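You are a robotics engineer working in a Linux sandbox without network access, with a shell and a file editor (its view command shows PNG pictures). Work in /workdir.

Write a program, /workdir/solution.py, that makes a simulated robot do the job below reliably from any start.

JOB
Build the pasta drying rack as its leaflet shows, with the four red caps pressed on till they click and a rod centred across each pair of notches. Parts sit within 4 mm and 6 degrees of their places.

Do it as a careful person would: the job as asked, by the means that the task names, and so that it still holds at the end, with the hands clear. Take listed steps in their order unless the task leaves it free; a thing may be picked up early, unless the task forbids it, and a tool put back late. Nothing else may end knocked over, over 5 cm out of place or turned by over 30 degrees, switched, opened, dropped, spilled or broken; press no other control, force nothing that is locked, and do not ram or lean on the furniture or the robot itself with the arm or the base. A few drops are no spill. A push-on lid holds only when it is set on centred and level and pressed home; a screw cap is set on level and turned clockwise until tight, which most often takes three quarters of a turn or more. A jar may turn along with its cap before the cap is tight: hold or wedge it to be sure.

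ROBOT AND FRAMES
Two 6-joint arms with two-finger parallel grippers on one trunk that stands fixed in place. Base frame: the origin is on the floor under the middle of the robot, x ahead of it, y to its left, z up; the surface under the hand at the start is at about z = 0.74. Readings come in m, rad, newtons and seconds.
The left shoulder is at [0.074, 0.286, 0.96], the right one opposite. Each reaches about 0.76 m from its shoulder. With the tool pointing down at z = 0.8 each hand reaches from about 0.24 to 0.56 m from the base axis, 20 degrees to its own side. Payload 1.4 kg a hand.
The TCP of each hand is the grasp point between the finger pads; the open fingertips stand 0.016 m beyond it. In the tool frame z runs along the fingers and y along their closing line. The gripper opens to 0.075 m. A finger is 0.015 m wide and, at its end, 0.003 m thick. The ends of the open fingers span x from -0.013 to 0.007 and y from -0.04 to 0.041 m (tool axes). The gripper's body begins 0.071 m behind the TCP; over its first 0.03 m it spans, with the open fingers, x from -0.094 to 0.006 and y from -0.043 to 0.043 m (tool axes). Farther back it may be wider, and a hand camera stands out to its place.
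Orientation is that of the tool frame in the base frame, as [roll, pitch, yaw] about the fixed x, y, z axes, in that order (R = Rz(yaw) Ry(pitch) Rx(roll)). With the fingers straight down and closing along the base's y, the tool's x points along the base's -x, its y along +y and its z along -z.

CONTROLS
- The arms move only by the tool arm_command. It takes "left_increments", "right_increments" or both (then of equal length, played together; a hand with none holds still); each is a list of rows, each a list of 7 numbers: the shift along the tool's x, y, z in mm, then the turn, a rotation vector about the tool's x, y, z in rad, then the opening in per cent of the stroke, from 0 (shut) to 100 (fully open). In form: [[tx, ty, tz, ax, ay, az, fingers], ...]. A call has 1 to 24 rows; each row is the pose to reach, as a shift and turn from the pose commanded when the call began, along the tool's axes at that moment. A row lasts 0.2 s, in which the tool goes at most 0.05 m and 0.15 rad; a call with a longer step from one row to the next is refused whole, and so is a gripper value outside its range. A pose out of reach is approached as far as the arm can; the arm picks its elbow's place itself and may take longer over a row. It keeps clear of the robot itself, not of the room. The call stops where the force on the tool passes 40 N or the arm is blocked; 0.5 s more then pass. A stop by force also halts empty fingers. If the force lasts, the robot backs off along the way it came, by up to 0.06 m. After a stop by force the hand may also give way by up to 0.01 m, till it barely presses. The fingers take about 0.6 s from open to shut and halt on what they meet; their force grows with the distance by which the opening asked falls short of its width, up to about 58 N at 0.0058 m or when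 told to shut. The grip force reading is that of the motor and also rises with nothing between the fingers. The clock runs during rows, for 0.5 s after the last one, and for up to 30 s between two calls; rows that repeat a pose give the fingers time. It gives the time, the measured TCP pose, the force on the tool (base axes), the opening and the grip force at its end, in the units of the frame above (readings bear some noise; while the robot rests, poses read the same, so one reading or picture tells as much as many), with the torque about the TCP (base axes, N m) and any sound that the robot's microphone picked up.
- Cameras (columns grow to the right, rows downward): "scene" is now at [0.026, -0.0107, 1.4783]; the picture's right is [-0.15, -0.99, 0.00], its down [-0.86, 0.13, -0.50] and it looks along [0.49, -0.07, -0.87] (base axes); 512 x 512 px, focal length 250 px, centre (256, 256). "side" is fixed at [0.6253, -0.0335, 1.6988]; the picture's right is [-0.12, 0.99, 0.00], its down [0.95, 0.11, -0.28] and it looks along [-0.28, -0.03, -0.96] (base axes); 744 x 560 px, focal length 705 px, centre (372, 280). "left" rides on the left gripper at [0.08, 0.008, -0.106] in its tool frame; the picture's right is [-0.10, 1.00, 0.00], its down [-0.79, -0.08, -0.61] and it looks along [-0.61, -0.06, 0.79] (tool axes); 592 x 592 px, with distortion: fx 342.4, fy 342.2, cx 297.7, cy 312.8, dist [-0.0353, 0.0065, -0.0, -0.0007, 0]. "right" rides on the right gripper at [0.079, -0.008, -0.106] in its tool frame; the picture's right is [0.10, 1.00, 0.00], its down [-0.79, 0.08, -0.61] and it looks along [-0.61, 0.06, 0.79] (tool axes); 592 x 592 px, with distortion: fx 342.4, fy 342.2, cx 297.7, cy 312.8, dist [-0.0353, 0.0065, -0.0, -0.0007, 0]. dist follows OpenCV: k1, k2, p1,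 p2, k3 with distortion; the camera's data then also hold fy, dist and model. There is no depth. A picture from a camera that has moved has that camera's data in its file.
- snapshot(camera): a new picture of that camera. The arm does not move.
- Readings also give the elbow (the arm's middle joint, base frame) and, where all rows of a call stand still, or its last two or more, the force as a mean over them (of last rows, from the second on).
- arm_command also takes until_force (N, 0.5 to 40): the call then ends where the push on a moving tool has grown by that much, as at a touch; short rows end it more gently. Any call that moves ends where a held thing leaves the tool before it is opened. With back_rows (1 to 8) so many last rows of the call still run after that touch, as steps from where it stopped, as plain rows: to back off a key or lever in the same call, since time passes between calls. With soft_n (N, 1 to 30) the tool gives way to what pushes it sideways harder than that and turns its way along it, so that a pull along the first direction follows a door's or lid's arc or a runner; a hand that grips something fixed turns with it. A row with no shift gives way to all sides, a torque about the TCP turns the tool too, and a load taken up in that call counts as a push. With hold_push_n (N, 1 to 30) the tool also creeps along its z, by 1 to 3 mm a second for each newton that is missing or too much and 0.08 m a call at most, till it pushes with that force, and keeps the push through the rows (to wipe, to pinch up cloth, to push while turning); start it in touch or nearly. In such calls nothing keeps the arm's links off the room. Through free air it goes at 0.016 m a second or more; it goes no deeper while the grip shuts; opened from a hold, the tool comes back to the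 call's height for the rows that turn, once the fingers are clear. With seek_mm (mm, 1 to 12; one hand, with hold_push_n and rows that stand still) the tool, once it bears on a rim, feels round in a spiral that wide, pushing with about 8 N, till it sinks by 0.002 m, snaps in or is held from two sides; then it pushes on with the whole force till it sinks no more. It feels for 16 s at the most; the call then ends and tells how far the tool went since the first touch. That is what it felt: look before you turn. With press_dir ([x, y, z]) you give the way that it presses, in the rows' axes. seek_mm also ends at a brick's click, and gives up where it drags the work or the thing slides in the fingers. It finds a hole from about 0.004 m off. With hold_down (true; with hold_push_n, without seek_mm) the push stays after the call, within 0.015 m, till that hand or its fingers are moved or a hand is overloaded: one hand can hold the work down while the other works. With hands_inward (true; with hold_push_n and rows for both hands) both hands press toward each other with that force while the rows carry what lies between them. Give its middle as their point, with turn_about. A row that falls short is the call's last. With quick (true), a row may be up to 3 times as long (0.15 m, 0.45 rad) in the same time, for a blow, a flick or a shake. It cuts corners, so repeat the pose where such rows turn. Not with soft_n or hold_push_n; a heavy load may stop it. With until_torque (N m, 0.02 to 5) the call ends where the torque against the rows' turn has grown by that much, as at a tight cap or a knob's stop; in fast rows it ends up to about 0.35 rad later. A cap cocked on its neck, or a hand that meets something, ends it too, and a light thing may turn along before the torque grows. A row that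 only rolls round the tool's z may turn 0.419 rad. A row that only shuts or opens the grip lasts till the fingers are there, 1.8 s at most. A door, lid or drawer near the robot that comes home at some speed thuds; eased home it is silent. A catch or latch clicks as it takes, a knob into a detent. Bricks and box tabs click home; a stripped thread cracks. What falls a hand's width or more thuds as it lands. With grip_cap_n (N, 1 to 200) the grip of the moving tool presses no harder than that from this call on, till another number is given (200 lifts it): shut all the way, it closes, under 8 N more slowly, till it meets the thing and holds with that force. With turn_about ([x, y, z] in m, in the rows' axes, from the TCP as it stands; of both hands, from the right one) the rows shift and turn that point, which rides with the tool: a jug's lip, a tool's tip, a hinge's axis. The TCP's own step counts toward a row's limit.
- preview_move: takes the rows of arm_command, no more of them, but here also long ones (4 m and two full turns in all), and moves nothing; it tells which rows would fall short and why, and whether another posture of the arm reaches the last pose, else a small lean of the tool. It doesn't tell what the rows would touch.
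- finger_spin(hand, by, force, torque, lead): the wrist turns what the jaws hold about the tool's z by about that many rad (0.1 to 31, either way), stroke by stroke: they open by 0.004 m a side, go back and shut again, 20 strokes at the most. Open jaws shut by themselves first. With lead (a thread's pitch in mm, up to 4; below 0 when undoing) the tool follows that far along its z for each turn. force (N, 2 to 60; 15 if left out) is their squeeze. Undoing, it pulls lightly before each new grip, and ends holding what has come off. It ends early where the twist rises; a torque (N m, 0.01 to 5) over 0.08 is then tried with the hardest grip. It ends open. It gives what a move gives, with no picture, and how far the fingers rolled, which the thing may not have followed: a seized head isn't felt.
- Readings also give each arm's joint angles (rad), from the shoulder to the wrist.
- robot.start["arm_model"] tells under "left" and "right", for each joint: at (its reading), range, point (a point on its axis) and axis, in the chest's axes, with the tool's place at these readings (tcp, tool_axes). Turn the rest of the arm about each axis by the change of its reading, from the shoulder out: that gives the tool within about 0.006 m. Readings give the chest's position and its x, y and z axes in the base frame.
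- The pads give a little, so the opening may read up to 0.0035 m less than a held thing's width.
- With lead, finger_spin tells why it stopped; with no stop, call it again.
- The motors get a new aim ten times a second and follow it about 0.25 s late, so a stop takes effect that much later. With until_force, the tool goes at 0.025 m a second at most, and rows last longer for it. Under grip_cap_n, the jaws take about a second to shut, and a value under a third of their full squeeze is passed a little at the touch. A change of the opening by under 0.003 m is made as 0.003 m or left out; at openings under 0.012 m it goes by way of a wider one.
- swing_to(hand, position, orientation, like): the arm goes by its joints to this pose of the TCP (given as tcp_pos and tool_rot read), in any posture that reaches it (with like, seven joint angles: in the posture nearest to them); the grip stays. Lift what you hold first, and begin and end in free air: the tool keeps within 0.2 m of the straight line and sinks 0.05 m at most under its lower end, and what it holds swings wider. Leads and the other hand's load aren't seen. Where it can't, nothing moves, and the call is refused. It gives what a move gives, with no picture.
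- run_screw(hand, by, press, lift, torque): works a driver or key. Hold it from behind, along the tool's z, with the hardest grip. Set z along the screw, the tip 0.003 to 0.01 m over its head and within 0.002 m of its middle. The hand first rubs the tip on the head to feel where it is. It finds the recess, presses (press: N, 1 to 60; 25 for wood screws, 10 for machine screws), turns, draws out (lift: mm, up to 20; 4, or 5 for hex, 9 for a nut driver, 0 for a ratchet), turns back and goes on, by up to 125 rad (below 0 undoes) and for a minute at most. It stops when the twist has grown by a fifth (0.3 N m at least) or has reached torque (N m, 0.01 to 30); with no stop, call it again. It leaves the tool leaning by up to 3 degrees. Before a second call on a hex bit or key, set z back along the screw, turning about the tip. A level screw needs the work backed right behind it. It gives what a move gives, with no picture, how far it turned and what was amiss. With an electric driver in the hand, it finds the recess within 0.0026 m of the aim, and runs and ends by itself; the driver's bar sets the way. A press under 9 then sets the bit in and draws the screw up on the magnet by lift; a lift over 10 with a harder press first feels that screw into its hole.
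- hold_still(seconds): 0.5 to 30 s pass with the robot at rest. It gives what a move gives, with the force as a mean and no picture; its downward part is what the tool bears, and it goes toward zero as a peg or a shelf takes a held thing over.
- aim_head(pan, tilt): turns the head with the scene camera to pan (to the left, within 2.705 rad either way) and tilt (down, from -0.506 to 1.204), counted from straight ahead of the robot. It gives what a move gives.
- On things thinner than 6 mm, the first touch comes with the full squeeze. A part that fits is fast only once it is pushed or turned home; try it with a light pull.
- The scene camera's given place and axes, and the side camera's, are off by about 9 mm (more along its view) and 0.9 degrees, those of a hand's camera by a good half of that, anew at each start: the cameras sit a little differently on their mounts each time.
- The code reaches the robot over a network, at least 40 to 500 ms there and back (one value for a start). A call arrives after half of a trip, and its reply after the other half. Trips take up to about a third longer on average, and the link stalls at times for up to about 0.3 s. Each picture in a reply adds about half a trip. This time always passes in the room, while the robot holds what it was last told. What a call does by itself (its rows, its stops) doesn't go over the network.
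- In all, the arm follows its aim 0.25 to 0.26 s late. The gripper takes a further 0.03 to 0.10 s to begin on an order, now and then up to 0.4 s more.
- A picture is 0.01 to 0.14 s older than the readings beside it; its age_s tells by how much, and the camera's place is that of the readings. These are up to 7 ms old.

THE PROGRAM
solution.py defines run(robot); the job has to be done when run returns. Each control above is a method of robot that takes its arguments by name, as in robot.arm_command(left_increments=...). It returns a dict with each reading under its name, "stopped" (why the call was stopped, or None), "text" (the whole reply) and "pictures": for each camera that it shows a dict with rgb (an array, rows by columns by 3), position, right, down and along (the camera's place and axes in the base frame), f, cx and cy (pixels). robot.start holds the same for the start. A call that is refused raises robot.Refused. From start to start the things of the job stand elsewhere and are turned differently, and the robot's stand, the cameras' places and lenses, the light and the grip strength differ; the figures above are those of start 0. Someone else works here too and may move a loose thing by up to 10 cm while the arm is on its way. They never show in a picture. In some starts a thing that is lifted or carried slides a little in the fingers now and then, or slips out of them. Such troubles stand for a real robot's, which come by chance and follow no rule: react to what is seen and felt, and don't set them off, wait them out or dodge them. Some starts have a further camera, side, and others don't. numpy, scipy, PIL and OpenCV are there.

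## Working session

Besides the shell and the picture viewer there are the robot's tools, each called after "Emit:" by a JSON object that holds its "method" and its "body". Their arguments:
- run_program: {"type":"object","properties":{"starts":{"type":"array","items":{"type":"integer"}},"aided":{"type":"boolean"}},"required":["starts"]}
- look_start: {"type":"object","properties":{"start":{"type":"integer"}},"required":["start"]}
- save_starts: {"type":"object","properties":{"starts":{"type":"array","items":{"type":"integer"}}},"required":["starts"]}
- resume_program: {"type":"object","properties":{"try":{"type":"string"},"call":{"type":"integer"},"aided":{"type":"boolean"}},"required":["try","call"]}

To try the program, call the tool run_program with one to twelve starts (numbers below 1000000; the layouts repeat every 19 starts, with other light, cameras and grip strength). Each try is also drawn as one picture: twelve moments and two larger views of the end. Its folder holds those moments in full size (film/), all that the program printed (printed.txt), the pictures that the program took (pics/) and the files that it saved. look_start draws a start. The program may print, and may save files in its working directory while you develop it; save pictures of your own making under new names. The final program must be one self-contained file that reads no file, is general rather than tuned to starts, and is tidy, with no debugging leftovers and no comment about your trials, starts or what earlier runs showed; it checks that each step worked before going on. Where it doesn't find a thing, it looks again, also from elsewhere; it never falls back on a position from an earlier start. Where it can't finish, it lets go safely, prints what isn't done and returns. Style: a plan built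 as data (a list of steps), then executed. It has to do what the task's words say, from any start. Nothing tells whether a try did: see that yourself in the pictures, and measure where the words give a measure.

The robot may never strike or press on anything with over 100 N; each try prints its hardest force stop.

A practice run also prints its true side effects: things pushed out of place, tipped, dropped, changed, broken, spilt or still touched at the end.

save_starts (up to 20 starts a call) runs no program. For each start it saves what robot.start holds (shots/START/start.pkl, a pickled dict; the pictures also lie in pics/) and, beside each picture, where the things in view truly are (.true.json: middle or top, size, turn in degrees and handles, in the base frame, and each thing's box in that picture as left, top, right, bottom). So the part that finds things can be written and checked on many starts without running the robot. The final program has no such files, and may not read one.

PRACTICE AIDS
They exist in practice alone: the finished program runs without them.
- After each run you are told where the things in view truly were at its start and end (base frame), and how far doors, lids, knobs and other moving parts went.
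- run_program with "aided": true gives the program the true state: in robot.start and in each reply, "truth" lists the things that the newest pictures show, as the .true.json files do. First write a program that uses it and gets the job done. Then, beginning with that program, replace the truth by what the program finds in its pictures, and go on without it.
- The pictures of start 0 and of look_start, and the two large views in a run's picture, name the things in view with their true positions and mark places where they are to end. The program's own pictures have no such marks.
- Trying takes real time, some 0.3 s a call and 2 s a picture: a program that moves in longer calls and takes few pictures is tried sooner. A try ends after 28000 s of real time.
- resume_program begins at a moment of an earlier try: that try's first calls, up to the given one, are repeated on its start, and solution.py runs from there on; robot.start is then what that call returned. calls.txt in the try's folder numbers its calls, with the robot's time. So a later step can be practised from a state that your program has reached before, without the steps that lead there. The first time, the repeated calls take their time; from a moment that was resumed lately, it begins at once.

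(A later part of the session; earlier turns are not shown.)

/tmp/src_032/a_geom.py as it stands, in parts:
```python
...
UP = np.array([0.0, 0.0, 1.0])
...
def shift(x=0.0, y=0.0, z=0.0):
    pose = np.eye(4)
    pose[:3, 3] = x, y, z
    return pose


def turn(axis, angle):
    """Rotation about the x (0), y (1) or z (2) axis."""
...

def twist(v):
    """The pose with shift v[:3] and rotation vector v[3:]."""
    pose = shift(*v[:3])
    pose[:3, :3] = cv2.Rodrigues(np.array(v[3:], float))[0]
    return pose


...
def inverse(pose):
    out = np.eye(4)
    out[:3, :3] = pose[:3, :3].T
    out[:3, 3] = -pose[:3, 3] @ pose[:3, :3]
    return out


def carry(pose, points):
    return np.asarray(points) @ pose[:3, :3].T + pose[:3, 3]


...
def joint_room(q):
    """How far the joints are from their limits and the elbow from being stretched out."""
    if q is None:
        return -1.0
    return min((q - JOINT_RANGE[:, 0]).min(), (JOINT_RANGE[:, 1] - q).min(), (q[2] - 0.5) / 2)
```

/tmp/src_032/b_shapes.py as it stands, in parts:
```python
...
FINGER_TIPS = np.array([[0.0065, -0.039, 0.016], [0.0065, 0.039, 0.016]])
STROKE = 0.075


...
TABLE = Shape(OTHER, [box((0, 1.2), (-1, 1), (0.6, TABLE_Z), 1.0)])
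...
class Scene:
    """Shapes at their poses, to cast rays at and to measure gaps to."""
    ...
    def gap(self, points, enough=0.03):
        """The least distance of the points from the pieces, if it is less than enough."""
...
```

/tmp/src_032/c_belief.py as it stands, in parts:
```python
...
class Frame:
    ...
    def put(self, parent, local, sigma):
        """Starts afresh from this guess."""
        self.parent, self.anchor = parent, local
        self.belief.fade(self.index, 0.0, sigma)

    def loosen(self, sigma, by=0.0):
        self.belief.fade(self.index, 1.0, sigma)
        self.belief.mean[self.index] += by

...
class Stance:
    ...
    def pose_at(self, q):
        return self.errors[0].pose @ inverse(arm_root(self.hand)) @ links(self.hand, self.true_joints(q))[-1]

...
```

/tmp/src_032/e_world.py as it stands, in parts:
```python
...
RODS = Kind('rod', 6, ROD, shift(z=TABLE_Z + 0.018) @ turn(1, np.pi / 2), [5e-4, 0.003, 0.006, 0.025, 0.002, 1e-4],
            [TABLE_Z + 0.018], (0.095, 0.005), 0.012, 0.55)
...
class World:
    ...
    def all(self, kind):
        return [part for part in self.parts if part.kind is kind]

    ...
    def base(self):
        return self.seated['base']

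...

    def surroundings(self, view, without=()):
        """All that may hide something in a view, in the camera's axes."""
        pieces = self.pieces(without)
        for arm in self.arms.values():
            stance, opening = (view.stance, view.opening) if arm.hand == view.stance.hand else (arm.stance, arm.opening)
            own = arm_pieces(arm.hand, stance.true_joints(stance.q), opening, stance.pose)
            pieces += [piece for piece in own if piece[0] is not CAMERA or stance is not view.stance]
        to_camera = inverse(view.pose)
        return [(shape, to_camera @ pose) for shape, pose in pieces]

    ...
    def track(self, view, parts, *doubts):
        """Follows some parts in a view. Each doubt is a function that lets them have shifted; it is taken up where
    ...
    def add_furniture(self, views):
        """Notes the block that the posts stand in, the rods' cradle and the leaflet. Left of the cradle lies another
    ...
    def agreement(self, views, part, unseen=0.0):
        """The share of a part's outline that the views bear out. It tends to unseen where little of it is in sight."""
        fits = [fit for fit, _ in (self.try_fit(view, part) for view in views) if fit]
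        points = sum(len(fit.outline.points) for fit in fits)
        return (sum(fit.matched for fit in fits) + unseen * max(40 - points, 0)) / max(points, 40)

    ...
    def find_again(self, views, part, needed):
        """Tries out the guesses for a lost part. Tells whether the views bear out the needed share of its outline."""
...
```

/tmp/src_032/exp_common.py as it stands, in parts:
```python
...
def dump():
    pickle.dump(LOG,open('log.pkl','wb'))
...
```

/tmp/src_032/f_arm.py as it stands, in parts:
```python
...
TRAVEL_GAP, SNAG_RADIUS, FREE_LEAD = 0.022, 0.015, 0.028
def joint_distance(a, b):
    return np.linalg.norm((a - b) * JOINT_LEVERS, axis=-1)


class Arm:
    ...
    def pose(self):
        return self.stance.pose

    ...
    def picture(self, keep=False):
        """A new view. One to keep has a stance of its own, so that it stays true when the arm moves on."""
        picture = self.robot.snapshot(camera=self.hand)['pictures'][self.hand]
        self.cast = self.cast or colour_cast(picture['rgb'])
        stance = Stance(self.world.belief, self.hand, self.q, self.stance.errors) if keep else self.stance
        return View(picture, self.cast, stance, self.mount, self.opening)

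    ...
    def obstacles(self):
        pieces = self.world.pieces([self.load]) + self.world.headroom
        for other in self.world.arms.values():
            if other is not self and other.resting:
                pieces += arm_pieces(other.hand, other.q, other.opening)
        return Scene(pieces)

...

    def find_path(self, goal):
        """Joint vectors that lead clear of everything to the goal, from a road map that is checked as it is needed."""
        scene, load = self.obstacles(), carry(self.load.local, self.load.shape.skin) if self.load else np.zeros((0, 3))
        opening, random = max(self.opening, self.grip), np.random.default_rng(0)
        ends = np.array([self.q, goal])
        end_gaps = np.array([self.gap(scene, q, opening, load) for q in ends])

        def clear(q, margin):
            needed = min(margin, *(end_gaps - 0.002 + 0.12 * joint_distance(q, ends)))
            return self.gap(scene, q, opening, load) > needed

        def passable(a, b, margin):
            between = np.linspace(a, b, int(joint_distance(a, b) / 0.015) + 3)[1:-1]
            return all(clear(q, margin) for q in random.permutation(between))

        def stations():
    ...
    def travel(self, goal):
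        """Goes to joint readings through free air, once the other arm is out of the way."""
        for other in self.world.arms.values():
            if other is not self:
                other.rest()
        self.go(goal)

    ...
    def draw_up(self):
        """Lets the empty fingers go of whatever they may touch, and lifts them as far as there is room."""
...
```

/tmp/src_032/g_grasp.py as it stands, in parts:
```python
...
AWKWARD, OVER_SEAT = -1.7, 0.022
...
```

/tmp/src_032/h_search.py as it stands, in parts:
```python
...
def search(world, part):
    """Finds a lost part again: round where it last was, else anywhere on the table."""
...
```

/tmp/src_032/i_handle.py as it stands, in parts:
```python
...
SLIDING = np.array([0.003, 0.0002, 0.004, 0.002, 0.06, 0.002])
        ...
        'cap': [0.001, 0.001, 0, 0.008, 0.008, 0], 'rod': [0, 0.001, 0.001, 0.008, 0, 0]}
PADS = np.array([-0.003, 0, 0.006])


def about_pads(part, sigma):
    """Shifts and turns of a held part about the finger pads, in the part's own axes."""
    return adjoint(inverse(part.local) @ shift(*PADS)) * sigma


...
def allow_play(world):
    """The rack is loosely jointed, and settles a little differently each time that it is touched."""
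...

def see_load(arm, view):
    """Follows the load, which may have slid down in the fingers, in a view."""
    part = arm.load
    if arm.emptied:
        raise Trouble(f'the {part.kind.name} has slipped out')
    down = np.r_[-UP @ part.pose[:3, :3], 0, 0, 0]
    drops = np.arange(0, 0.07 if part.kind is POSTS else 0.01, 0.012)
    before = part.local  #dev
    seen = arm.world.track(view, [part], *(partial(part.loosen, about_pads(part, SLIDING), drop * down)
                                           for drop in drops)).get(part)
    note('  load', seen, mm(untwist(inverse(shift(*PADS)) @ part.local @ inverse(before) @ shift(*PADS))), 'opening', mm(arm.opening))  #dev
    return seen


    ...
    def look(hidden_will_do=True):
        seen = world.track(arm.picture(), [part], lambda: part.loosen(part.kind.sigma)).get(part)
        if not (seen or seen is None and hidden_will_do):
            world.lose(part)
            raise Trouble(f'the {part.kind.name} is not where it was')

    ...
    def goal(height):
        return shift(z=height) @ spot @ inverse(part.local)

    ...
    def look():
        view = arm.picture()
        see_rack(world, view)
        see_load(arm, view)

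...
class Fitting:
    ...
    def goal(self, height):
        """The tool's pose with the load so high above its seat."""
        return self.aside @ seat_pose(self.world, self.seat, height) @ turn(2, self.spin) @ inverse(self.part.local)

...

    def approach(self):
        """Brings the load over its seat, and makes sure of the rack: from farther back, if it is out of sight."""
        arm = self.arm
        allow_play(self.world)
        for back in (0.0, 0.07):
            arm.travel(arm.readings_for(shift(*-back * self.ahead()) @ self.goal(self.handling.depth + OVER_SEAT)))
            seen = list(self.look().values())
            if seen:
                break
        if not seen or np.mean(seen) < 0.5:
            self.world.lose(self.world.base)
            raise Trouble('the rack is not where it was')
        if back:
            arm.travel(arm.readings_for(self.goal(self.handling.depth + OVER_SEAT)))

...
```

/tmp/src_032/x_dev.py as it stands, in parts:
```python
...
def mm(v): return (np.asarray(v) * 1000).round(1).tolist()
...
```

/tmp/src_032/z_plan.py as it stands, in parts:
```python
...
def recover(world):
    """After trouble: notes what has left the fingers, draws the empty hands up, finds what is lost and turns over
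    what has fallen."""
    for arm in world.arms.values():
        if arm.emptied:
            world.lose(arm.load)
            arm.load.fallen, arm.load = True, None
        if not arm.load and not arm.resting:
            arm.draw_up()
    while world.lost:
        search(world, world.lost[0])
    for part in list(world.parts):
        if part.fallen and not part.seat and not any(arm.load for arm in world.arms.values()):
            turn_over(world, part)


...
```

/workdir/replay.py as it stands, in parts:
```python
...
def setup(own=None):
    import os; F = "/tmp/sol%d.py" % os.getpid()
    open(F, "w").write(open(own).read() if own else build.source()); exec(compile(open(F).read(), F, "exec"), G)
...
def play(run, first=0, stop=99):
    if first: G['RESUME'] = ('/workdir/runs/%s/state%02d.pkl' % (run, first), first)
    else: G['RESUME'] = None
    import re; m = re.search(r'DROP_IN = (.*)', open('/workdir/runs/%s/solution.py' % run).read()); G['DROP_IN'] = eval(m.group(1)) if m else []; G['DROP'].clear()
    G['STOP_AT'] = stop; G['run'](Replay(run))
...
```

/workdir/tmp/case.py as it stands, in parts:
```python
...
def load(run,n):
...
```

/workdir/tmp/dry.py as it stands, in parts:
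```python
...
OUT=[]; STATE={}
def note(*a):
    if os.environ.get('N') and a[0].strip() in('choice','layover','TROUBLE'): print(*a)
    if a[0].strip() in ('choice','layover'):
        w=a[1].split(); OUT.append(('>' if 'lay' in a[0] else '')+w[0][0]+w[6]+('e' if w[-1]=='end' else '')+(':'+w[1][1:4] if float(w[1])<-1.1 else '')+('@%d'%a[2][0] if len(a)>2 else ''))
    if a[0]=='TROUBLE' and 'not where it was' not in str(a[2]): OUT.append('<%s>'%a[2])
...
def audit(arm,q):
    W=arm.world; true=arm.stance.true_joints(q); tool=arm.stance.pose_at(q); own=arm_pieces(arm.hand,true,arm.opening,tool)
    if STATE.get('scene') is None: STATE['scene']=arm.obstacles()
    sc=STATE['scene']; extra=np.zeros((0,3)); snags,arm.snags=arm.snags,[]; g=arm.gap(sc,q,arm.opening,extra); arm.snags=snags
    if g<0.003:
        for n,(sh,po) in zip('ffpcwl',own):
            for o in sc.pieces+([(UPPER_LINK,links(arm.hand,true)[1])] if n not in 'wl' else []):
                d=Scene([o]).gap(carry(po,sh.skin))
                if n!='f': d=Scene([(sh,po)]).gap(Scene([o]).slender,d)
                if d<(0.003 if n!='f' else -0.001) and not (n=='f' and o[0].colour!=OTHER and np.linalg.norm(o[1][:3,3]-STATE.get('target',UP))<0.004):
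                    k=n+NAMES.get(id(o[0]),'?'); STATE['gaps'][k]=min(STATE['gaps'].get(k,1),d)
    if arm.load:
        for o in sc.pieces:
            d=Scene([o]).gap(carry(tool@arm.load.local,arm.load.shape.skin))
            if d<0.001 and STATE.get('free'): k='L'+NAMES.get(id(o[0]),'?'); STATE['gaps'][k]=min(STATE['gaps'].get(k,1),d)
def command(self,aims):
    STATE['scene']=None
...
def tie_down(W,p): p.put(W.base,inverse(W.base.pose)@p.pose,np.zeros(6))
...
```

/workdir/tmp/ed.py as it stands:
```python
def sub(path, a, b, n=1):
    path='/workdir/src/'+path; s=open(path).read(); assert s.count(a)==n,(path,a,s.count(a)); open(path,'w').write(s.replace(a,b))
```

```bash
cd /workdir; export OMP_NUM_THREADS=1; cat > tmp/t.py <<'E'
import sys; sys.path.insert(0,'/workdir'); import replay,numpy as np
replay.setup(); G=replay.G; G['note']=lambda *a:None
fp=G['Arm'].find_path
def f(self,goal):
    path=fp(self,goal); n=G['Recorder'].current.count
    if self.load and n<616:
        print('call',n,len(path),'nodes'); last=self.q; scene=self.obstacles()
        for q in path:
            for s in np.linspace(0,1,6)[1:]:
                x=last+s*(q-last); T=self.stance.pose_at(x); P=T@self.load.local
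                ends=G['carry'](P,[[0,0,-0.095],[0,0,0.095]])
                gaps=[round(1000*scene.gap(G['carry'](T@G['shift'](*G['PADS'])@G['turn'](1,a)@G['shift'](*-G['PADS'])@self.load.local,self.load.shape.skin),0.06)) for a in (0,0.1,0.2)]
                print('   ',G['mm'](T[:3,3]),G['mm'](ends),gaps,G['mm'](self.gaps(scene,x,self.opening,np.zeros((0,3)))))
            last=q; print()
    return path
G['Arm'].find_path=f
replay.play('032_start72',14,15)
E
python3 tmp/t.py
```

```text
call 606 3 nodes
    [382.7, 158.5, 841.5] [[372.2, 158.5, 834.6], [560.4, 184.6, 837.3]] [60, 54, 37] [30.0, 30.0]
    [386.0, 158.3, 875.6] [[375.6, 158.6, 868.6], [563.6, 184.9, 875.6]] [60, 60, 60] [30.0, 30.0]
    [387.9, 156.4, 909.5] [[377.7, 157.0, 902.4], [565.5, 183.3, 913.9]] [60, 60, 60] [30.0, 30.0]
    [388.6, 152.7, 943.1] [[378.4, 153.6, 935.8], [565.9, 179.8, 952.1]] [60, 60, 60] [30.0, 30.0]
    [387.8, 147.5, 976.3] [[377.9, 148.6, 968.8], [564.9, 174.7, 990.0]] [60, 60, 60] [30.0, 30.0]

    [399.3, 120.6, 984.4] [[389.7, 121.5, 976.5], [575.6, 149.0, 1004.0]] [60, 60, 60] [30.0, 30.0]
    [409.0, 93.1, 991.9] [[399.6, 93.6, 983.6], [584.3, 122.8, 1016.9]] [40, 41, 41] [30.0, 30.0]
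    [416.7, 65.0, 998.6] [[407.7, 65.1, 990.0], [591.1, 96.2, 1028.6]] [29, 30, 31] [24.1, 30.0]
    [422.6, 36.5, 1004.7] [[413.8, 36.2, 995.8], [595.8, 69.5, 1038.9]] [30, 31, 32] [26.3, 30.0]
    [426.6, 7.7, 1010.1] [[418.1, 7.0, 1001.0], [598.7, 42.7, 1047.9]] [41, 43, 44] [30.0, 30.0]

    [425.2, -19.0, 1002.0] [[416.3, -19.7, 993.2], [599.9, 11.5, 1031.2]] [47, 49, 42] [30.0, 30.0]
    [422.0, -45.2, 994.4] [[412.7, -45.9, 986.0], [598.6, -19.7, 1014.8]] [40, 42, 35] [30.0, 30.0]
    [416.8, -70.8, 987.3] [[407.1, -71.5, 979.5], [595.0, -50.7, 998.8]] [33, 35, 21] [29.6, 30.0]
    [409.9, -95.7, 980.8] [[399.8, -96.3, 973.5], [589.0, -81.3, 983.3]] [28, 21, 8] [23.1, 30.0]
    [401.3, -119.7, 974.9] [[390.8, -120.2, 968.1], [580.6, -111.4, 968.3]] [22, 10, 1] [19.0, 30.0]

fit the rod 2: something is in the way of the right hand
call 610 1 nodes
    [415.6, -96.1, 990.2] [[405.7, -96.4, 982.5], [594.5, -81.2, 998.1]] [37, 35, 20] [30.0, 1.4]
    [412.0, -101.5, 985.1] [[402.0, -102.1, 977.7], [591.2, -88.8, 988.9]] [32, 26, 13] [27.6, 5.8]
    [408.4, -107.1, 980.9] [[398.2, -108.0, 973.7], [587.7, -96.5, 980.8]] [28, 19, 6] [23.2, 10.1]
    [404.7, -112.8, 977.4] [[394.4, -114.1, 970.5], [584.1, -104.1, 973.9]] [25, 13, 4] [19.5, 14.5]
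    [401.1, -118.6, 974.8] [[390.7, -120.2, 968.1], [580.5, -111.6, 968.3]] [22, 8, 0] [19.8, 18.9]

fit the rod 2: something is in the way of the right hand
call 612 2 nodes
    [419.2, -88.2, 994.7] [[409.3, -89.0, 987.1], [598.0, -72.2, 1001.0]] [41, 38, 24] [30.0, 2.8]
    [420.9, -95.6, 1001.3] [[410.8, -95.8, 994.0], [600.0, -81.5, 1003.8]] [48, 41, 27] [30.0, 8.7]
    [422.2, -103.0, 1008.7] [[411.9, -102.7, 1001.6], [601.4, -90.4, 1007.9]] [56, 45, 31] [30.0, 11.1]
    [423.1, -110.3, 1016.8] [[412.7, -109.5, 1010.0], [602.4, -99.1, 1013.1]] [60, 51, 37] [30.0, 14.3]
    [423.7, -117.6, 1025.6] [[413.2, -116.3, 1019.0], [603.0, -107.4, 1019.6]] [60, 57, 43] [30.0, 18.7]

    [420.5, -118.1, 1015.6] [[409.9, -116.7, 1009.0], [599.7, -107.9, 1009.6]] [60, 48, 34] [30.0, 16.2]
    [416.6, -118.8, 1005.4] [[406.0, -117.2, 998.9], [595.8, -108.6, 999.4]] [53, 38, 24] [30.0, 15.8]
    [412.1, -119.7, 995.2] [[401.5, -118.0, 988.7], [591.3, -109.5, 989.1]] [43, 28, 15] [30.0, 17.5]
    [406.9, -120.8, 984.8] [[396.4, -119.0, 978.4], [586.2, -110.6, 978.7]] [32, 18, 6] [26.4, 20.8]
    [401.2, -122.1, 974.5] [[390.6, -120.2, 968.1], [580.4, -111.8, 968.3]] [22, 8, -4] [18.8, 25.3]

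fit the rod 2: the rack is not where it was
call 615 1 nodes
    [413.7, -204.4, 995.0] [[404.5, -200.9, 984.3], [592.1, -203.8, 953.9]] [60, 60, 60] [30.0, 30.0]
    [397.6, -283.9, 1007.1] [[388.4, -280.3, 996.4], [572.9, -307.7, 960.4]] [60, 60, 60] [30.0, 30.0]
    [363.7, -353.1, 1019.8] [[354.3, -349.2, 1009.4], [532.3, -399.9, 966.0]] [60, 60, 60] [30.0, 30.0]
    [315.8, -408.3, 1033.1] [[306.1, -403.9, 1023.2], [474.0, -475.7, 970.7]] [60, 60, 60] [30.0, 30.0]
    [258.4, -446.6, 1046.9] [[248.4, -441.5, 1037.6], [403.2, -531.8, 974.5]] [60, 60, 60] [30.0, 30.0]
```

```bash
cd /workdir; export OMP_NUM_THREADS=1; python3 - <<'E'
import glob,re,numpy as np
ends=mid=0
for d in sorted(glob.glob('/workdir/runs/02[5-9]*')+glob.glob('/workdir/runs/03*')):
    try: L=open(d+'/notes.txt').read().splitlines()
    except: continue
    step=0; ch=''; s=''
    for l in L:
        m=re.search(r'===== (\d+)',l)
        if m: step=int(m.group(1))
        if ' choice ' in l:
            ch=l.split('choice')[1]
            if 13<=step<=18: s+=('E' if 'end' in ch else 'm')+ch.split()[0][0]+' '
        m=re.search(r'load (\w+) \[(.*?)\]',l)
        if m:
            v=np.array(eval(m.group(2)))
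            if np.abs(v[:3]).max()>2.5 or np.abs(v[3:]).max()>45 or m.group(1)=='False': print('    ',step,l.split()[0],m.group(1),v.round().astype(int).tolist(),ch)
        if 'left the tool' in l and 'TROUBLE' in l: print('    ',step,l.split()[0],'SLIP',ch)
    print(d.split('/')[-1],s)
E
```

```text
     3 [85] True [6, 1, 8, -5, 5, 6]  right -1.09 [404.2, -225.7, 767.4] tilt 44 spin 0.17
     8 [306] True [0, 3, 0, 0, -4, -1]  right -1.28 [336.1, -32.4, 740.1] tilt 24 spin 0.00
     9 [405] True [-1, 0, 0, 2, 190, 0]  left -1.04 [325.2, -226.0, 740.6] tilt 40 spin 5.06
     9 [455] True [0, 0, -1, -3, -242, 3]  left -1.04 [325.2, -226.0, 740.6] tilt 40 spin 5.06
     9 [497] True [0, 0, 0, 2, 61, -1]  left -1.04 [325.2, -226.0, 740.6] tilt 40 spin 5.06
     9 [503] True [0, 0, 0, -2, 51, 1]  left -1.04 [325.2, -226.0, 740.6] tilt 40 spin 5.06
025_start3 
     14 [532] False [0, 0, 0, 0, 0, 0]  left -0.85 [499.4, 273.4, 757.9] tilt 24 spin 0.00 end
     15 [563] False [0, 0, 0, 0, 0, 0]  left -0.81 [499.2, 219.0, 757.8] tilt 24 spin 0.00 end
026_start3 El El El El El El 
     4 [220] True [-3, 1, 3, 1, 22, -2]  right -0.34 [434.6, -230.3, 767.2] tilt 16 spin 0.17
027_start10 El El ml ml ml ml 
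     13 [433] True [0, -3, 0, -1, 4, -6]  right -0.85 [461.6, 89.1, 757.8] tilt 24 spin 0.00 end
     13 [438] True [-2, 0, 3, 2, -9, 6]  right -0.85 [461.6, 89.1, 757.8] tilt 24 spin 0.00 end
     13 [442] False [0, 0, 0, 0, 0, 0]  right -0.85 [461.6, 89.1, 757.8] tilt 24 spin 0.00 end
     13 [446] False [0, 0, 0, 0, 0, 0]  right -0.85 [461.6, 89.1, 757.8] tilt 24 spin 0.00 end
     16 [532] False [0, 0, 0, 0, 0, 0]  left -0.87 [474.8, 169.4, 758.7] tilt 24 spin 0.00 end
     16 [534] False [0, 0, 0, 0, 0, 0]  left -0.87 [474.8, 169.4, 758.7] tilt 24 spin 0.00 end
     16 [536] False [0, 0, 0, 0, 0, 0]  left -0.87 [474.8, 169.4, 758.7] tilt 24 spin 0.00 end
     16 [540] False [0, 0, 0, 0, 0, 0]  left -0.87 [474.8, 169.4, 758.7] tilt 24 spin 0.00 end
     16 [542] False [0, 0, 0, 0, 0, 0]  left -0.87 [474.8, 169.4, 758.7] tilt 24 spin 0.00 end
     16 [544] False [0, 0, 0, 0, 0, 0]  left -0.87 [474.8, 169.4, 758.7] tilt 24 spin 0.00 end
     16 [546] False [0, 0, 0, 0, 0, 0]  left -0.87 [474.8, 169.4, 758.7] tilt 24 spin 0.00 end
     17 [582] False [0, 0, 0, 0, 0, 0]  left -0.80 [479.6, 196.2, 758.0] tilt 20 spin 0.00 end
     18 [601] True [4, 1, 4, -8, 17, -42]  left -0.80 [483.5, 222.8, 758.0] tilt 24 spin 0.00 end
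     18 [610] False [0, 0, 0, 0, 0, 0]  left -0.80 [483.5, 222.8, 758.0] tilt 24 spin 0.00 end
     18 [618] False [0, 0, 0, 0, 0, 0]  left -0.80 [483.5, 222.8, 758.0] tilt 24 spin 0.00 end
     18 [620] False [0, 0, 0, 0, 0, 0]  left -0.80 [483.5, 222.8, 758.0] tilt 24 spin 0.00 end
     18 [622] False [0, 0, 0, 0, 0, 0]  left -0.80 [483.5, 222.8, 758.0] tilt 24 spin 0.00 end
     18 [624] False [0, 0, 0, 0, 0, 0]  left -0.80 [483.5, 222.8, 758.0] tilt 24 spin 0.00 end
     18 [626] False [0, 0, 0, 0, 0, 0]  left -0.80 [483.5, 222.8, 758.0] tilt 24 spin 0.00 end
     18 [628] False [0, 0, 0, 0, 0, 0]  left -0.80 [483.5, 222.8, 758.0] tilt 24 spin 0.00 end
     18 [630] False [0, 0, 0, 0, 0, 0]  left -0.80 [483.5, 222.8, 758.0] tilt 24 spin 0.00 end
     18 [632] False [0, 0, 0, 0, 0, 0]  left -0.80 [483.5, 222.8, 758.0] tilt 24 spin 0.00 end
     18 [634] False [0, 0, 0, 0, 0, 0]  left -0.80 [483.5, 222.8, 758.0] tilt 24 spin 0.00 end
     18 [636] True [-1, -1, 4, 4, -106, 5]  left -0.80 [483.5, 222.8, 758.0] tilt 24 spin 0.00 end
     18 [640] False [0, 0, 0, 0, 0, 0]  left -0.80 [483.5, 222.8, 758.0] tilt 24 spin 0.00 end
     18 [642] False [0, 0, 0, 0, 0, 0]  left -0.80 [483.5, 222.8, 758.0] tilt 24 spin 0.00 end
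     18 [652] False [0, 0, 0, 0, 0, 0]  left -0.80 [483.5, 222.8, 758.0] tilt 24 spin 0.00 end
     18 [656] False [0, 0, 0, 0, 0, 0]  left -0.80 [483.5, 222.8, 758.0] tilt 24 spin 0.00 end
     18 [664] False [0, 0, 0, 0, 0, 0]  left -0.80 [483.5, 222.8, 758.0] tilt 24 spin 0.00 end
027_start11 Er Er Er El El El 
027_start12 
     15 [556] True [2, 4, 1, -1, -3, 10]  right -0.89 [474.7, 155.5, 758.7] tilt 20 spin 0.35 end
     15 [560] True [-3, -1, 2, -2, -42, -6]  right -0.89 [474.7, 155.5, 758.7] tilt 20 spin 0.35 end
027_start13 Er Er Er El El El 
     14 [522] True [4, 0, 7, -1, 117, -2]  left -0.86 [461.3, 243.9, 757.9] tilt 24 spin 0.00 end
     14 [539] True [2, 0, -2, -2, -51, -7]  left -0.86 [461.3, 243.9, 757.9] tilt 24 spin 0.00 end
     14 [545] True [-1, 0, 1, 6, 61, 12]  left -0.86 [461.3, 243.9, 757.9] tilt 24 spin 0.00 end
027_start14 El El El ml ml ml 
     13 [577] True [3, 0, 1, -1, -33, 2]  right -0.83 [469.4, 117.1, 757.8] tilt 24 spin 0.00 end
     13 [579] False [0, 0, 0, 0, 0, 0]  right -0.83 [469.4, 117.1, 757.8] tilt 24 spin 0.00 end
     13 [581] True [-3, 0, -1, 0, 36, -2]  right -0.83 [469.4, 117.1, 757.8] tilt 24 spin 0.00 end
     14 [609] False [0, 0, 0, 0, 0, 0]  right -0.80 [465.7, 144.0, 758.4] tilt 20 spin 0.17 end
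     15 [645] False [0, 0, 0, 0, 0, 0]  right -0.88 [461.5, 170.8, 758.5] tilt 24 spin 0.17 end
     16 [682] False [0, 0, 0, 0, 0, 0]  left -0.86 [451.2, 251.5, 758.2] tilt 20 spin 0.00 end
     16 [684] False [0, 0, 0, 0, 0, 0]  left -0.86 [451.2, 251.5, 758.2] tilt 20 spin 0.00 end
     17 [711] False [0, 0, 0, 0, 0, 0]  left -0.80 [456.4, 225.1, 758.5] tilt 16 spin 0.00 end
     18 [744] False [0, 0, 0, 0, 0, 0]  left -0.78 [458.4, 197.8, 758.4] tilt 24 spin 0.00 end
     18 [746] False [0, 0, 0, 0, 0, 0]  left -0.78 [458.4, 197.8, 758.4] tilt 24 spin 0.00 end
027_start15 Er Er Er El El El 
027_start16 mr mr mr mr mr mr 
     7 [214] True [0, 3, 0, 3, -9, 1]  right -1.65 [387.9, -63.6, 739.8] tilt 40 spin 0.00
027_start17 
     15 [579] True [0, 0, 5, 1, 35, -4]  right -0.78 [430.8, 87.6, 757.7] tilt 20 spin 0.00
027_start7 Er Er mr ml ml mr ml 
027_start8 
028_start18 
028_start8 
028_start9 
     14 [470] True [-3, -1, 2, -1, -22, -1]  right -0.56 [414.4, 148.7, 758.4] tilt 16 spin 0.17 end
029_start38 Er Er El El Er El El 
029_start39 mr mr mr mr mr ml 
     14 [514] SLIP  right -0.61 [463.8, 134.4, 758.6] tilt 20 spin 0.17 end
029_start40 Er Er Er El El Er Er El El El ml ml El 
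029_start41 El El El Er El El El 
029_start44 mr mr Er El El El 
     12 [452] True [0, 0, -2, -2, 62, 1]  right -0.81 [676.2, -355.1, 740.3] tilt 40 spin 6.11
     14 [980] False [0, 0, 0, 0, 0, 0]  right -0.57 [518.1, 47.3, 758.2] tilt 24 spin 6.11 end
029_start46 Er Er Er 
029_start47 El El El El El ml 
029_start48 El El ml ml ml ml 
029_start50 mr ml ml ml ml ml 
029_start51 
029_start55 Er Er Er El El El 
     12 [513] True [-1, 0, 1, 0, 75, 0]  right -0.35 [236.2, -312.9, 740.4] tilt 16 spin 4.89
     14 [580] True [-3, 0, 2, -3, -5, -2]  right -0.76 [505.0, 147.0, 758.2] tilt 20 spin 0.35 end
029_start56 Er Er El El Er El El 
030_start51 
031_start57 
     6 [165] False [5, 0, 11, 0, 0, 0]  right -0.44 [542.4, -292.2, 767.2] tilt 24 spin 0.00
     6 [167] False [0, 0, 0, 0, 0, 0]  right -0.44 [542.4, -292.2, 767.2] tilt 24 spin 0.00
     6 [169] False [0, 0, 0, 0, 0, 0]  right -0.44 [542.4, -292.2, 767.2] tilt 24 spin 0.00
     6 [171] False [0, 0, 0, 0, 0, 0]  right -0.44 [542.4, -292.2, 767.2] tilt 24 spin 0.00
     6 [173] False [0, 0, 0, 0, 0, 0]  right -0.44 [542.4, -292.2, 767.2] tilt 24 spin 0.00
     6 [175] False [0, 0, 0, 0, 0, 0]  right -0.44 [542.4, -292.2, 767.2] tilt 24 spin 0.00
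     6 [177] False [10, 0, 22, 0, 0, 0]  right -0.44 [542.4, -292.2, 767.2] tilt 24 spin 0.00
     6 [179] False [0, 0, 0, 0, 0, 0]  right -0.44 [542.4, -292.2, 767.2] tilt 24 spin 0.00
     6 [181] True [-4, 1, -15, 17, -182, -7]  right -0.44 [542.4, -292.2, 767.2] tilt 24 spin 0.00
     6 [183] False [0, 0, 0, 0, 0, 0]  right -0.44 [542.4, -292.2, 767.2] tilt 24 spin 0.00
     6 [185] False [0, 0, 0, 0, 0, 0]  right -0.44 [542.4, -292.2, 767.2] tilt 24 spin 0.00
     6 [187] False [0, 0, 0, 0, 0, 0]  right -0.44 [542.4, -292.2, 767.2] tilt 24 spin 0.00
     6 [189] False [0, 0, 0, 0, 0, 0]  right -0.44 [542.4, -292.2, 767.2] tilt 24 spin 0.00
     6 [193] True [2, -1, -4, 8, 73, -8]  right -0.44 [542.4, -292.2, 767.2] tilt 24 spin 0.00
     6 [195] True [-2, 0, 5, 9, 60, -4]  right -0.44 [542.4, -292.2, 767.2] tilt 24 spin 0.00
031_start58 mr mr mr mr mr mr mr mr 
031_start59 
     6 [246] True [4, 0, 8, 3, -12, 0]  right -0.53 [560.0, -237.4, 767.8] tilt 28 spin 0.17
031_start60 
031_start61 
     5 [260] True [1, 0, -1, 2, 49, 0]  left -1.47 [439.2, 90.9, 777.8] tilt 52 spin 0.00
     9 [650] True [-2, 0, -7, -2, -112, -6]  left -0.58 [376.3, 352.1, 735.3] tilt 32 spin 0.00
     9 [714] True [-2, 0, 4, 0, 73, -2]  left -0.58 [376.3, 352.1, 735.3] tilt 32 spin 0.00
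031_start62 
     17 [897] True [4, 0, 0, 0, -12, 3]  left -0.69 [435.1, 111.4, 757.8] tilt 16 spin 0.00
031_start63 mr mr mr El El ml El 
     2 [78] SLIP 
     2 [126] False [0, 0, 0, 0, 0, 0] 
     2 [128] SLIP 
     3 [196] True [1, 0, 0, -4, 114, 1]  right -0.43 [281.1, -277.0, 767.4] tilt 28 spin 0.35
     3 [224] True [2, 0, 0, -1, 52, 0]  right -0.43 [281.1, -277.0, 767.4] tilt 28 spin 0.35
031_start64 
031_start65 
     4 [157] True [-1, 0, 3, 3, 5, 2]  left -4.38 [541.7, -171.2, 770.9] tilt 78 spin 5.76
     9 [549] False [0, 0, 0, 0, 0, 0]  left -0.61 [384.4, 345.0, 734.5] tilt 28 spin 0.00
     9 [554] False [0, 0, 0, 0, 0, 0]  left -0.61 [384.4, 345.0, 734.5] tilt 28 spin 0.00
     9 [556] False [0, 0, 0, 0, 0, 0]  left -0.61 [384.4, 345.0, 734.5] tilt 28 spin 0.00
     9 [558] False [0, 0, 0, 0, 0, 0]  left -0.61 [384.4, 345.0, 734.5] tilt 28 spin 0.00
     9 [560] False [0, 0, 0, 0, 0, 0]  left -0.61 [384.4, 345.0, 734.5] tilt 28 spin 0.00
     9 [562] False [0, 0, 0, 0, 0, 0]  left -0.61 [384.4, 345.0, 734.5] tilt 28 spin 0.00
     9 [564] False [0, 0, 0, 0, 0, 0]  left -0.61 [384.4, 345.0, 734.5] tilt 28 spin 0.00
031_start66 El El El ml El El ml 
     5 [177] True [5, 0, 8, 0, -13, 0]  right -0.50 [485.5, -222.2, 767.6] tilt 24 spin 0.17
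     13 [510] True [0, 0, 6, -1, 86, 2]  left -0.65 [407.0, 285.0, 757.8] tilt 16 spin 0.00 end
032_start67 El ml ml ml ml ml 
032_start68 Er Er El El El El 
     3 [164] True [-3, 0, 2, -2, 29, -4]  right -0.68 [372.1, -222.4, 767.0] tilt 36 spin 0.17
032_start69 ml ml ml ml ml ml 
032_start70 Er Er Er El El El 
032_start71 El El El El El ml 
     14 [615] True [2, 0, 7, -1, 207, 1]  right -0.61 [461.5, 170.7, 758.6] tilt 24 spin 0.17 end
032_start72 Er Er Er Er El El 
032_start73 mr mr mr mr mr mr 
032_start74 Er Er Er El El El 
032_start75 Er Er El El El El 
032_start76 Er Er El El El El 
     8 [300] SLIP  right -1.16 [355.4, -98.0, 739.8] tilt 40 spin 0.00
     16 [607] True [1, 0, 1, 0, 201, -1]  right -0.77 [337.4, 172.7, 758.3] tilt 16 spin 0.17
     17 [644] True [-1, 0, 0, -1, 134, -3]  right -0.92 [336.2, 199.9, 757.8] tilt 12 spin 0.35
032_start77 mr mr mr mr mr ml 
032_start78 Er Er Er El El El 
```

```bash
cd /workdir/tmp; cat > e1.py <<'E'
from ed import sub
sub('i_handle.py', "PADS = np.array([-0.003, 0, 0.006])\n", "")
sub('b_shapes.py', "STROKE = 0.075\n", "PADS = np.array([-0.003, 0, 0.006])\nSTROKE = 0.075\n")
sub('a_geom.py', '''def twist(v):''', '''def turn_about(point, axis, angle):
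    return shift(*point) @ turn(axis, angle) @ shift(*-point)


def twist(v):''')
sub('f_arm.py', '''    def find_path(self, goal):
        """Joint vectors that lead clear of everything to the goal, from a road map that is checked as it is needed."""
''', '''    def swings(self):
        """The poses, in the tool's axes, that a load held off its middle would pass if it swung down on the pads."""
        lever = self.load.local[:3] @ np.r_[self.load.shape.middle, 1] - PADS if self.load else np.zeros(3)
        down = -UP @ self.pose[:3, :3]
        across, along = np.cross(lever, down)[1], lever @ down
        angles = np.arange(0.12, np.arctan2(abs(across), along), 0.12) if abs(across) > 0.012 else []
        return [turn_about(PADS, 1, np.sign(across) * angle) @ self.load.local for angle in angles]

    def harmless_swings(self, *postures):
        """The load's skin at each of its swings, as far as these stay clear of the rack in some postures."""
        rack, tools = self.world.rack(), [self.stance.pose_at(q) for q in postures]
        skins = (carry(swing, self.load.shape.skin[::2]) for swing in self.swings()[:9])
        return list(itertools.takewhile(lambda skin: all(rack.gap(carry(tool, skin)) > 0.01 for tool in tools), skins))

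    def find_path(self, goal):
        """Joint vectors that lead clear of everything to the goal, from a road map that is checked as it is needed."""
''')
sub('f_arm.py', '''        def clear(q, margin):
            needed = min(margin, *(end_gaps - 0.002 + 0.12 * joint_distance(q, ends)))
            return self.gap(scene, q, opening, load) > needed
''', '''        rack, swung = self.world.rack(), np.vstack([PADS, *self.harmless_swings(*ends)])

        def clear(q, margin):
            needed = min(margin, *(end_gaps - 0.002 + 0.12 * joint_distance(q, ends)))
            if len(swung) > 1 and margin > TRAVEL_GAP / 2 and rack.gap(carry(self.stance.pose_at(q), swung)) < 0.004:
                return False
            return self.gap(scene, q, opening, load) > needed
''')
sub('f_arm.py', '''for q in ends])

        rack,''', '''for q in ends])
        rack,''')
sub('e_world.py', '''    def surroundings(self''', '''    def rack(self):
        return Scene([(part.shape, part.pose) for part in self.seated.values()] + [(TABLE, shift(z=-1.0))])

    def surroundings(self''')
sub('i_handle.py', '''def see_load(arm, view):
    """Follows the load, which may have slid down in the fingers, in a view."""
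''', '''def see_swing(arm, view):
    """Tells whether a view shows the load swung down on the pads, and takes that in."""
    part, world, options = arm.load, arm.world, []
    for local in [part.local] + arm.swings():
        part.put(arm.stance, local, np.zeros(6))
        part.loosen(about_pads(part, SLIDING))
        options.append((world.agreement([view], part), local))
    note('  swings', [round(float(share), 2) for share, _ in options])  #dev
    share, local = max(options, key=lambda option: option[0])
    part.put(arm.stance, local if share > 0.7 else options[0][1], np.zeros(6))
    part.loosen(about_pads(part, SLIDING))
    return world.track(view, [part]).get(part)


def see_load(arm, view):
    """Follows the load, which may have slid or swung down in the fingers, in a view."""
''')
sub('i_handle.py', '''                                           for drop in drops)).get(part)
''', '''                                           for drop in drops)).get(part)
    if not seen and arm.swings():
        seen = see_swing(arm, view)
''')
sub('i_handle.py', '''    def approach(self):
        """Brings the load over its seat, and makes sure of the rack: from farther back, if it is out of sight."""
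        arm = self.arm
        allow_play(self.world)
''', '''    def come_over(self):
        """Brings a load that may swing down in the fingers so high over its seat that it would not catch the rack."""
        arm, low = self.arm, self.goal(self.handling.depth + OVER_SEAT)
        poses = [shift(z=rise) @ low @ turn_about(PADS, 1, -tilt)
                 for rise in np.arange(0, 0.13, 0.02) for tilt in np.arange(0, 0.7, 0.15)]
        postures = [q for q in map(arm.stance.readings_for, poses) if joint_room(q) > 0.08]
        if postures:
            arm.travel(max(postures, key=lambda q: len(arm.harmless_swings(q)) - 8 * joint_distance(q, postures[0])))
            note('  over', len(arm.harmless_swings(arm.q)), mm(arm.pose[:3, 3] - low[:3, 3]))  #dev
            self.look()

    def approach(self):
        """Brings the load over its seat, and makes sure of the rack: from farther back, if it is out of sight."""
        arm = self.arm
        allow_play(self.world)
        if self.part.kind is RODS:
            self.come_over()
''')
sub('z_plan.py', '''        if not arm.load and not arm.resting:
            arm.draw_up()
''', '''        if arm.load:
            see_load(arm, arm.picture())
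        elif not arm.resting:
            arm.draw_up()
''')
sub('z_plan.py', '''notes what has left the fingers, draws the empty hands up, finds what is lost and turns over
    what has fallen.''', '''sees what the hands still hold, draws the empty ones up, finds what is lost and turns over what
    has fallen.''')
E
python3 e1.py; cd ..; cat tmp/dry.py
```

```text
"""dry.py start[:seed] ... : the whole plan on an ideal robot with ideal sight; reports grasps, troubles and the least gaps"""
import sys, os, time, pickle, glob, json; sys.path.insert(0,'/workdir'); import build
open('/tmp/dry_sol%d.py'%os.getpid(),'w').write(build.source()); exec(compile(build.source(),'/tmp/dry_sol%d.py'%os.getpid(),'exec'))
OUT=[]; STATE={}
def note(*a):
    if os.environ.get('N') and a[0].strip() in('choice','layover','TROUBLE'): print(*a)
    if a[0].strip() in ('choice','layover'):
        w=a[1].split(); OUT.append(('>' if 'lay' in a[0] else '')+w[0][0]+w[6]+('e' if w[-1]=='end' else '')+(':'+w[1][1:4] if float(w[1])<-1.1 else '')+('@%d'%a[2][0] if len(a)>2 else ''))
    if a[0]=='TROUBLE' and 'not where it was' not in str(a[2]): OUT.append('<%s>'%a[2])
def truth_check(*a): pass
class Fake:
    class Refused(Exception): pass
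    offline=True
def load(s):
    files=sorted(f for f in glob.glob('/workdir/runs/*_start*/state01.pkl') if int(f.split('start')[1].split('/')[0])%19==s%19)
    names=named()
    class U(pickle.Unpickler):
        def persistent_load(self,k): return Fake if k=='robot' else names[k]
    W,_=U(open(files[-1],'rb')).load()
    W.__dict__.setdefault("searches",1); W.__dict__.setdefault("lost",[]); W.add_furniture(); W.fixtures=World().fixtures; W.headroom=[]; W.belief.cov*=0; W.belief.cov+=1e-8*np.eye(len(W.belief.cov))
    for a in W.arms.values(): a.snags=[]; a.clicked=False; a.lags=a.lags*0; a.stance.q=joints_for(a.hand,hand_pose((0.24,-0.44*SIDE[a.hand],1.04),-0.65*SIDE[a.hand],0.2)); a.aim=a.q; a.resting=True
    return W
NAMES={id(v):k for k,v in list(globals().items()) if isinstance(v,Shape)}; NAMES[id(HEADROOM[0])]='HEAD'
def audit(arm,q):
    W=arm.world; true=arm.stance.true_joints(q); tool=arm.stance.pose_at(q); own=arm_pieces(arm.hand,true,arm.opening,tool)
    if STATE.get('scene') is None: STATE['scene']=arm.obstacles()
    sc=STATE['scene']; extra=np.zeros((0,3)); snags,arm.snags=arm.snags,[]; g=arm.gap(sc,q,arm.opening,extra); arm.snags=snags
    if g<0.003:
        for n,(sh,po) in zip('ffpcwl',own):
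            for o in sc.pieces+([(UPPER_LINK,links(arm.hand,true)[1])] if n not in 'wl' else []):
                d=Scene([o]).gap(carry(po,sh.skin))
                if n!='f': d=Scene([(sh,po)]).gap(Scene([o]).slender,d)
                if d<(0.003 if n!='f' else -0.001) and not (n=='f' and o[0].colour!=OTHER and np.linalg.norm(o[1][:3,3]-STATE.get('target',UP))<0.004):
                    k=n+NAMES.get(id(o[0]),'?'); STATE['gaps'][k]=min(STATE['gaps'].get(k,1),d)
    if arm.load:
        for o in sc.pieces:
            d=Scene([o]).gap(carry(tool@arm.load.local,arm.load.shape.skin))
            if d<0.001 and STATE.get('free'): k='L'+NAMES.get(id(o[0]),'?'); STATE['gaps'][k]=min(STATE['gaps'].get(k,1),d)
def command(self,aims):
    STATE['scene']=None
    for aim in aims:
        if os.environ.get('A') and joint_distance(aim,STATE.get('q',aim*0))>0.008: audit(self,aim); STATE['q']=aim
    self.aim=np.array(aims[-1]); self.stance.q=self.aim.copy(); self.resting=False
    self.opening=self.grip if self.grip else STATE['width']-0.0015
def steer(self,pose,points,free=True): self.command([self.readings_for(pose)])
go0=Arm.go
def go(self,goal):
    STATE['free']=True
    try: go0(self,goal)
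    finally: STATE['free']=False
Arm.command=command; Arm.steer=steer; Arm.picture=lambda *a,**k:None; Arm.go=go; Arm.set_grip=lambda self,w:(setattr(self,'grip',min(w,STROKE)),self.command([self.aim]))
def track(self,view,parts,*doubts):
    if STATE.get('move') is not None and parts==[STATE['move']]:
        STATE['move']=None; return {parts[0]:False}
    return {p:True for p in parts}
World.track=track; World.agreement=lambda *a:1.0
def elsewhere(W,part):
    sc=Scene([p for p in W.pieces([part]) if p[0] is not TABLE]); R=STATE['random']
    for _ in range(200):
        a,r=R.uniform(0,7),R.uniform(0.03,0.1); pose=shift(r*np.cos(a),r*np.sin(a))@part.pose@turn(2,R.normal(0,0.1)); sk=carry(pose,part.shape.skin)
        if sc.gap(sk)>0.01 and sk[:,0].min()>float(os.environ.get('X0',0.2)): return pose
def find_again(self,views,part):
    part.put(None,STATE.pop('to',part.pose),np.zeros(6)); self.parts=self.parts+[part]; self.lost.remove(part); return True
World.find_again=find_again
take0=take_hold
def take_hold(arm,part,grip,spin):
    STATE['width']=HANDLING[part.kind.name].width; STATE['target']=part.pose[:3,3]
    if part.kind.name==STATE.get('kind') and part.pose[2,3]<TABLE_Z+0.005:
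        STATE['skip']-=1
        if STATE['skip']<0:
            to=elsewhere(arm.world,part); STATE['kind']=None
            if to is not None: STATE['move'],STATE['to']=part,to; OUT.append('MOVE%s'%[int(x) for x in mm(to[:2,3])])
    take0(arm,part,grip,spin)
def press_on(self): self.lower(0); self.arm.clicked=True
Fitting.press_on=press_on
let0=let_go
def let_go(arm): STATE['target']=arm.load.pose[:3,3]; let0(arm)
def allow_play(W): pass
def tie_down(W,p): p.put(W.base,inverse(W.base.pose)@p.pose,np.zeros(6))
def fake_survey(W):
    f,W.furniture=W.furniture,[]; parts,W.parts=W.parts,[]
    for hand,spots in SURVEY.items(): OUT.append(str(len(look_at(W.arms[hand],spots))))
    W.furniture,W.parts=f,parts
if __name__=='__main__':
  for arg in sys.argv[1:]:
    s,*seed=map(int,arg.split(':')); STATE.clear(); OUT.clear(); t=time.time()
    try: W=load(s)
    except IndexError: print(s,'no state'); continue
    if seed: R=STATE['random']=np.random.default_rng(seed[0]*100+s); STATE['kind']=('rail','cap')[seed[0]%2]; STATE['skip']=R.integers(2 if seed[0]%2==0 else 4)
    plan=make_plan(); plan[0]=plan[0]._replace(action=fake_survey); ok=True
    for n,step in enumerate(plan):
        if n>=int(os.environ.get('STOP',99 if not seed else 13 if seed[0]%2 else 9)): break
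        if seed and (n==0 or n==1 and STATE['kind']=='rail'): continue
        if n in(1,2,3,7,9,13,19): OUT.append('|')
        STATE['gaps']={}; so,sys.stdout=sys.stdout,(sys.stdout if os.environ.get('N') else io.StringIO()); ok=carry_out(Fake,W,step); sys.stdout=so
        if STATE['gaps']: OUT.append('{'+','.join('%s%d'%(k,round(1000*v)) for k,v in STATE['gaps'].items())+'}')
        if not ok: OUT.append('FAILED %d'%n); break
    print(arg,*OUT,'%.0fs'%(time.time()-t),flush=True)
```

```bash
cd /workdir/tmp; cat > e1.py <<'E'
from ed import sub
sub('e_world.py', " for part in self.seated.values()] + [(TABLE, shift(z=-1.0))])", " for part in self.seated.values()])")
sub('f_arm.py', "np.vstack([PADS, *self.harmless_swings(*ends)])", "np.array(self.harmless_swings(*ends)).reshape(-1, 3)")
sub('f_arm.py', "if len(swung) > 1 and margin", "if len(swung) and margin")
E
python3 e1.py; cd ..; cat > tmp/mk.py <<'E'
"""mk.py layout... : the state after the survey, made with the present source, for the dry runs"""
import sys,glob,pickle,os; sys.path.insert(0,'/workdir'); import replay
replay.setup(); G=replay.G; G['note']=lambda *a:None; os.makedirs('/workdir/tmp/states',exist_ok=True)
cp=G['checkpoint']
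for s in map(int,sys.argv[1:]):
    runs=sorted(d for d in glob.glob('/workdir/runs/0[23]*_start*') if int(d.split('start')[1])%19==s and os.path.exists(d+'/state01.pkl'))
    def f(robot,world,number,step):
        if number==1:
            ids={id(v):k for k,v in G['named']().items()}; ids[id(robot)]='robot'
            class P(pickle.Pickler):
                def persistent_id(self,o): return ids.get(id(o))
            P(open('/workdir/tmp/states/%d.pkl'%s,'wb')).dump((world,0)); print(s,'saved',runs[-1]); raise G['Halt']()
        return world
    G['checkpoint']=f; replay.play(os.path.basename(runs[-1]),0,1)
E
export OMP_NUM_THREADS=1; python3 tmp/mk.py 0 2 4 6 8 10 12 14 16 18 & python3 tmp/mk.py 1 3 5 7 9 11 13 15 17; wait
python3 - <<'E'
s=open('/workdir/tmp/dry.py').read()
s=s.replace("""    files=sorted(f for f in glob.glob('/workdir/runs/*_start*/state01.pkl') if int(f.split('start')[1].split('/')[0])%19==s%19)""","""    files=glob.glob('/workdir/tmp/states/%d.pkl'%(s%19))""")
s=s.replace(" W.add_furniture();","").replace("def find_again(self,views,part):","def find_again(self,views,part,needed):").replace("def tie_down(W,p):","World.take_stock=lambda *a:None\ndef tie_down(W,p,seat):").replace("p.put(W.base,inverse(W.base.pose)@p.pose,np.zeros(6))","p.put(W.base,inverse(W.base.pose)@p.pose,np.zeros(6))")
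s=s.replace("    if a[0]=='TROUBLE'","    if a[0].strip()=='over': OUT.append('^%d'%a[1])\n    if a[0]=='TROUBLE'")
open('/workdir/tmp/dry.py','w').write(s)
E
time bash tmp/dd.sh 15 13
```

```text
1 saved /workdir/runs/032_start77
3 saved /workdir/runs/031_start60
5 saved /workdir/runs/031_start62
7 saved /workdir/runs/031_start64
9 saved /workdir/runs/031_start66
11 saved /workdir/runs/032_start68
13 saved /workdir/runs/032_start70
15 saved /workdir/runs/032_start72
17 saved /workdir/runs/032_start74
0 saved /workdir/runs/032_start76
2 saved /workdir/runs/032_start78
4 saved /workdir/runs/031_start61
6 saved /workdir/runs/031_start63
8 saved /workdir/runs/031_start65
10 saved /workdir/runs/032_start67
12 saved /workdir/runs/032_start69
14 saved /workdir/runs/032_start71
find the parts: the base is not seen well enough
16 saved /workdir/runs/032_start73
18 saved /workdir/runs/032_start75
13 9 7 | | | r40 r20 r24 r24 | r36 >r-8@328 r16 | r44 r24 r36 r36 | r24e ^9 r24e ^9 r20e ^9 l24e ^9 l24e ^9 l24e ^9 | 43s
15 9 7 | >r28@393 | | r40 r24 r24 r32 | r36:1.1 r20 | r44 r28 r28 r36 | r24e ^9 r24e ^9 r20e ^9 l24e ^9 l20e ^9 l24e ^9 | 52s
real	0m52.526s
user	1m34.868s
sys	0m0.107s
```

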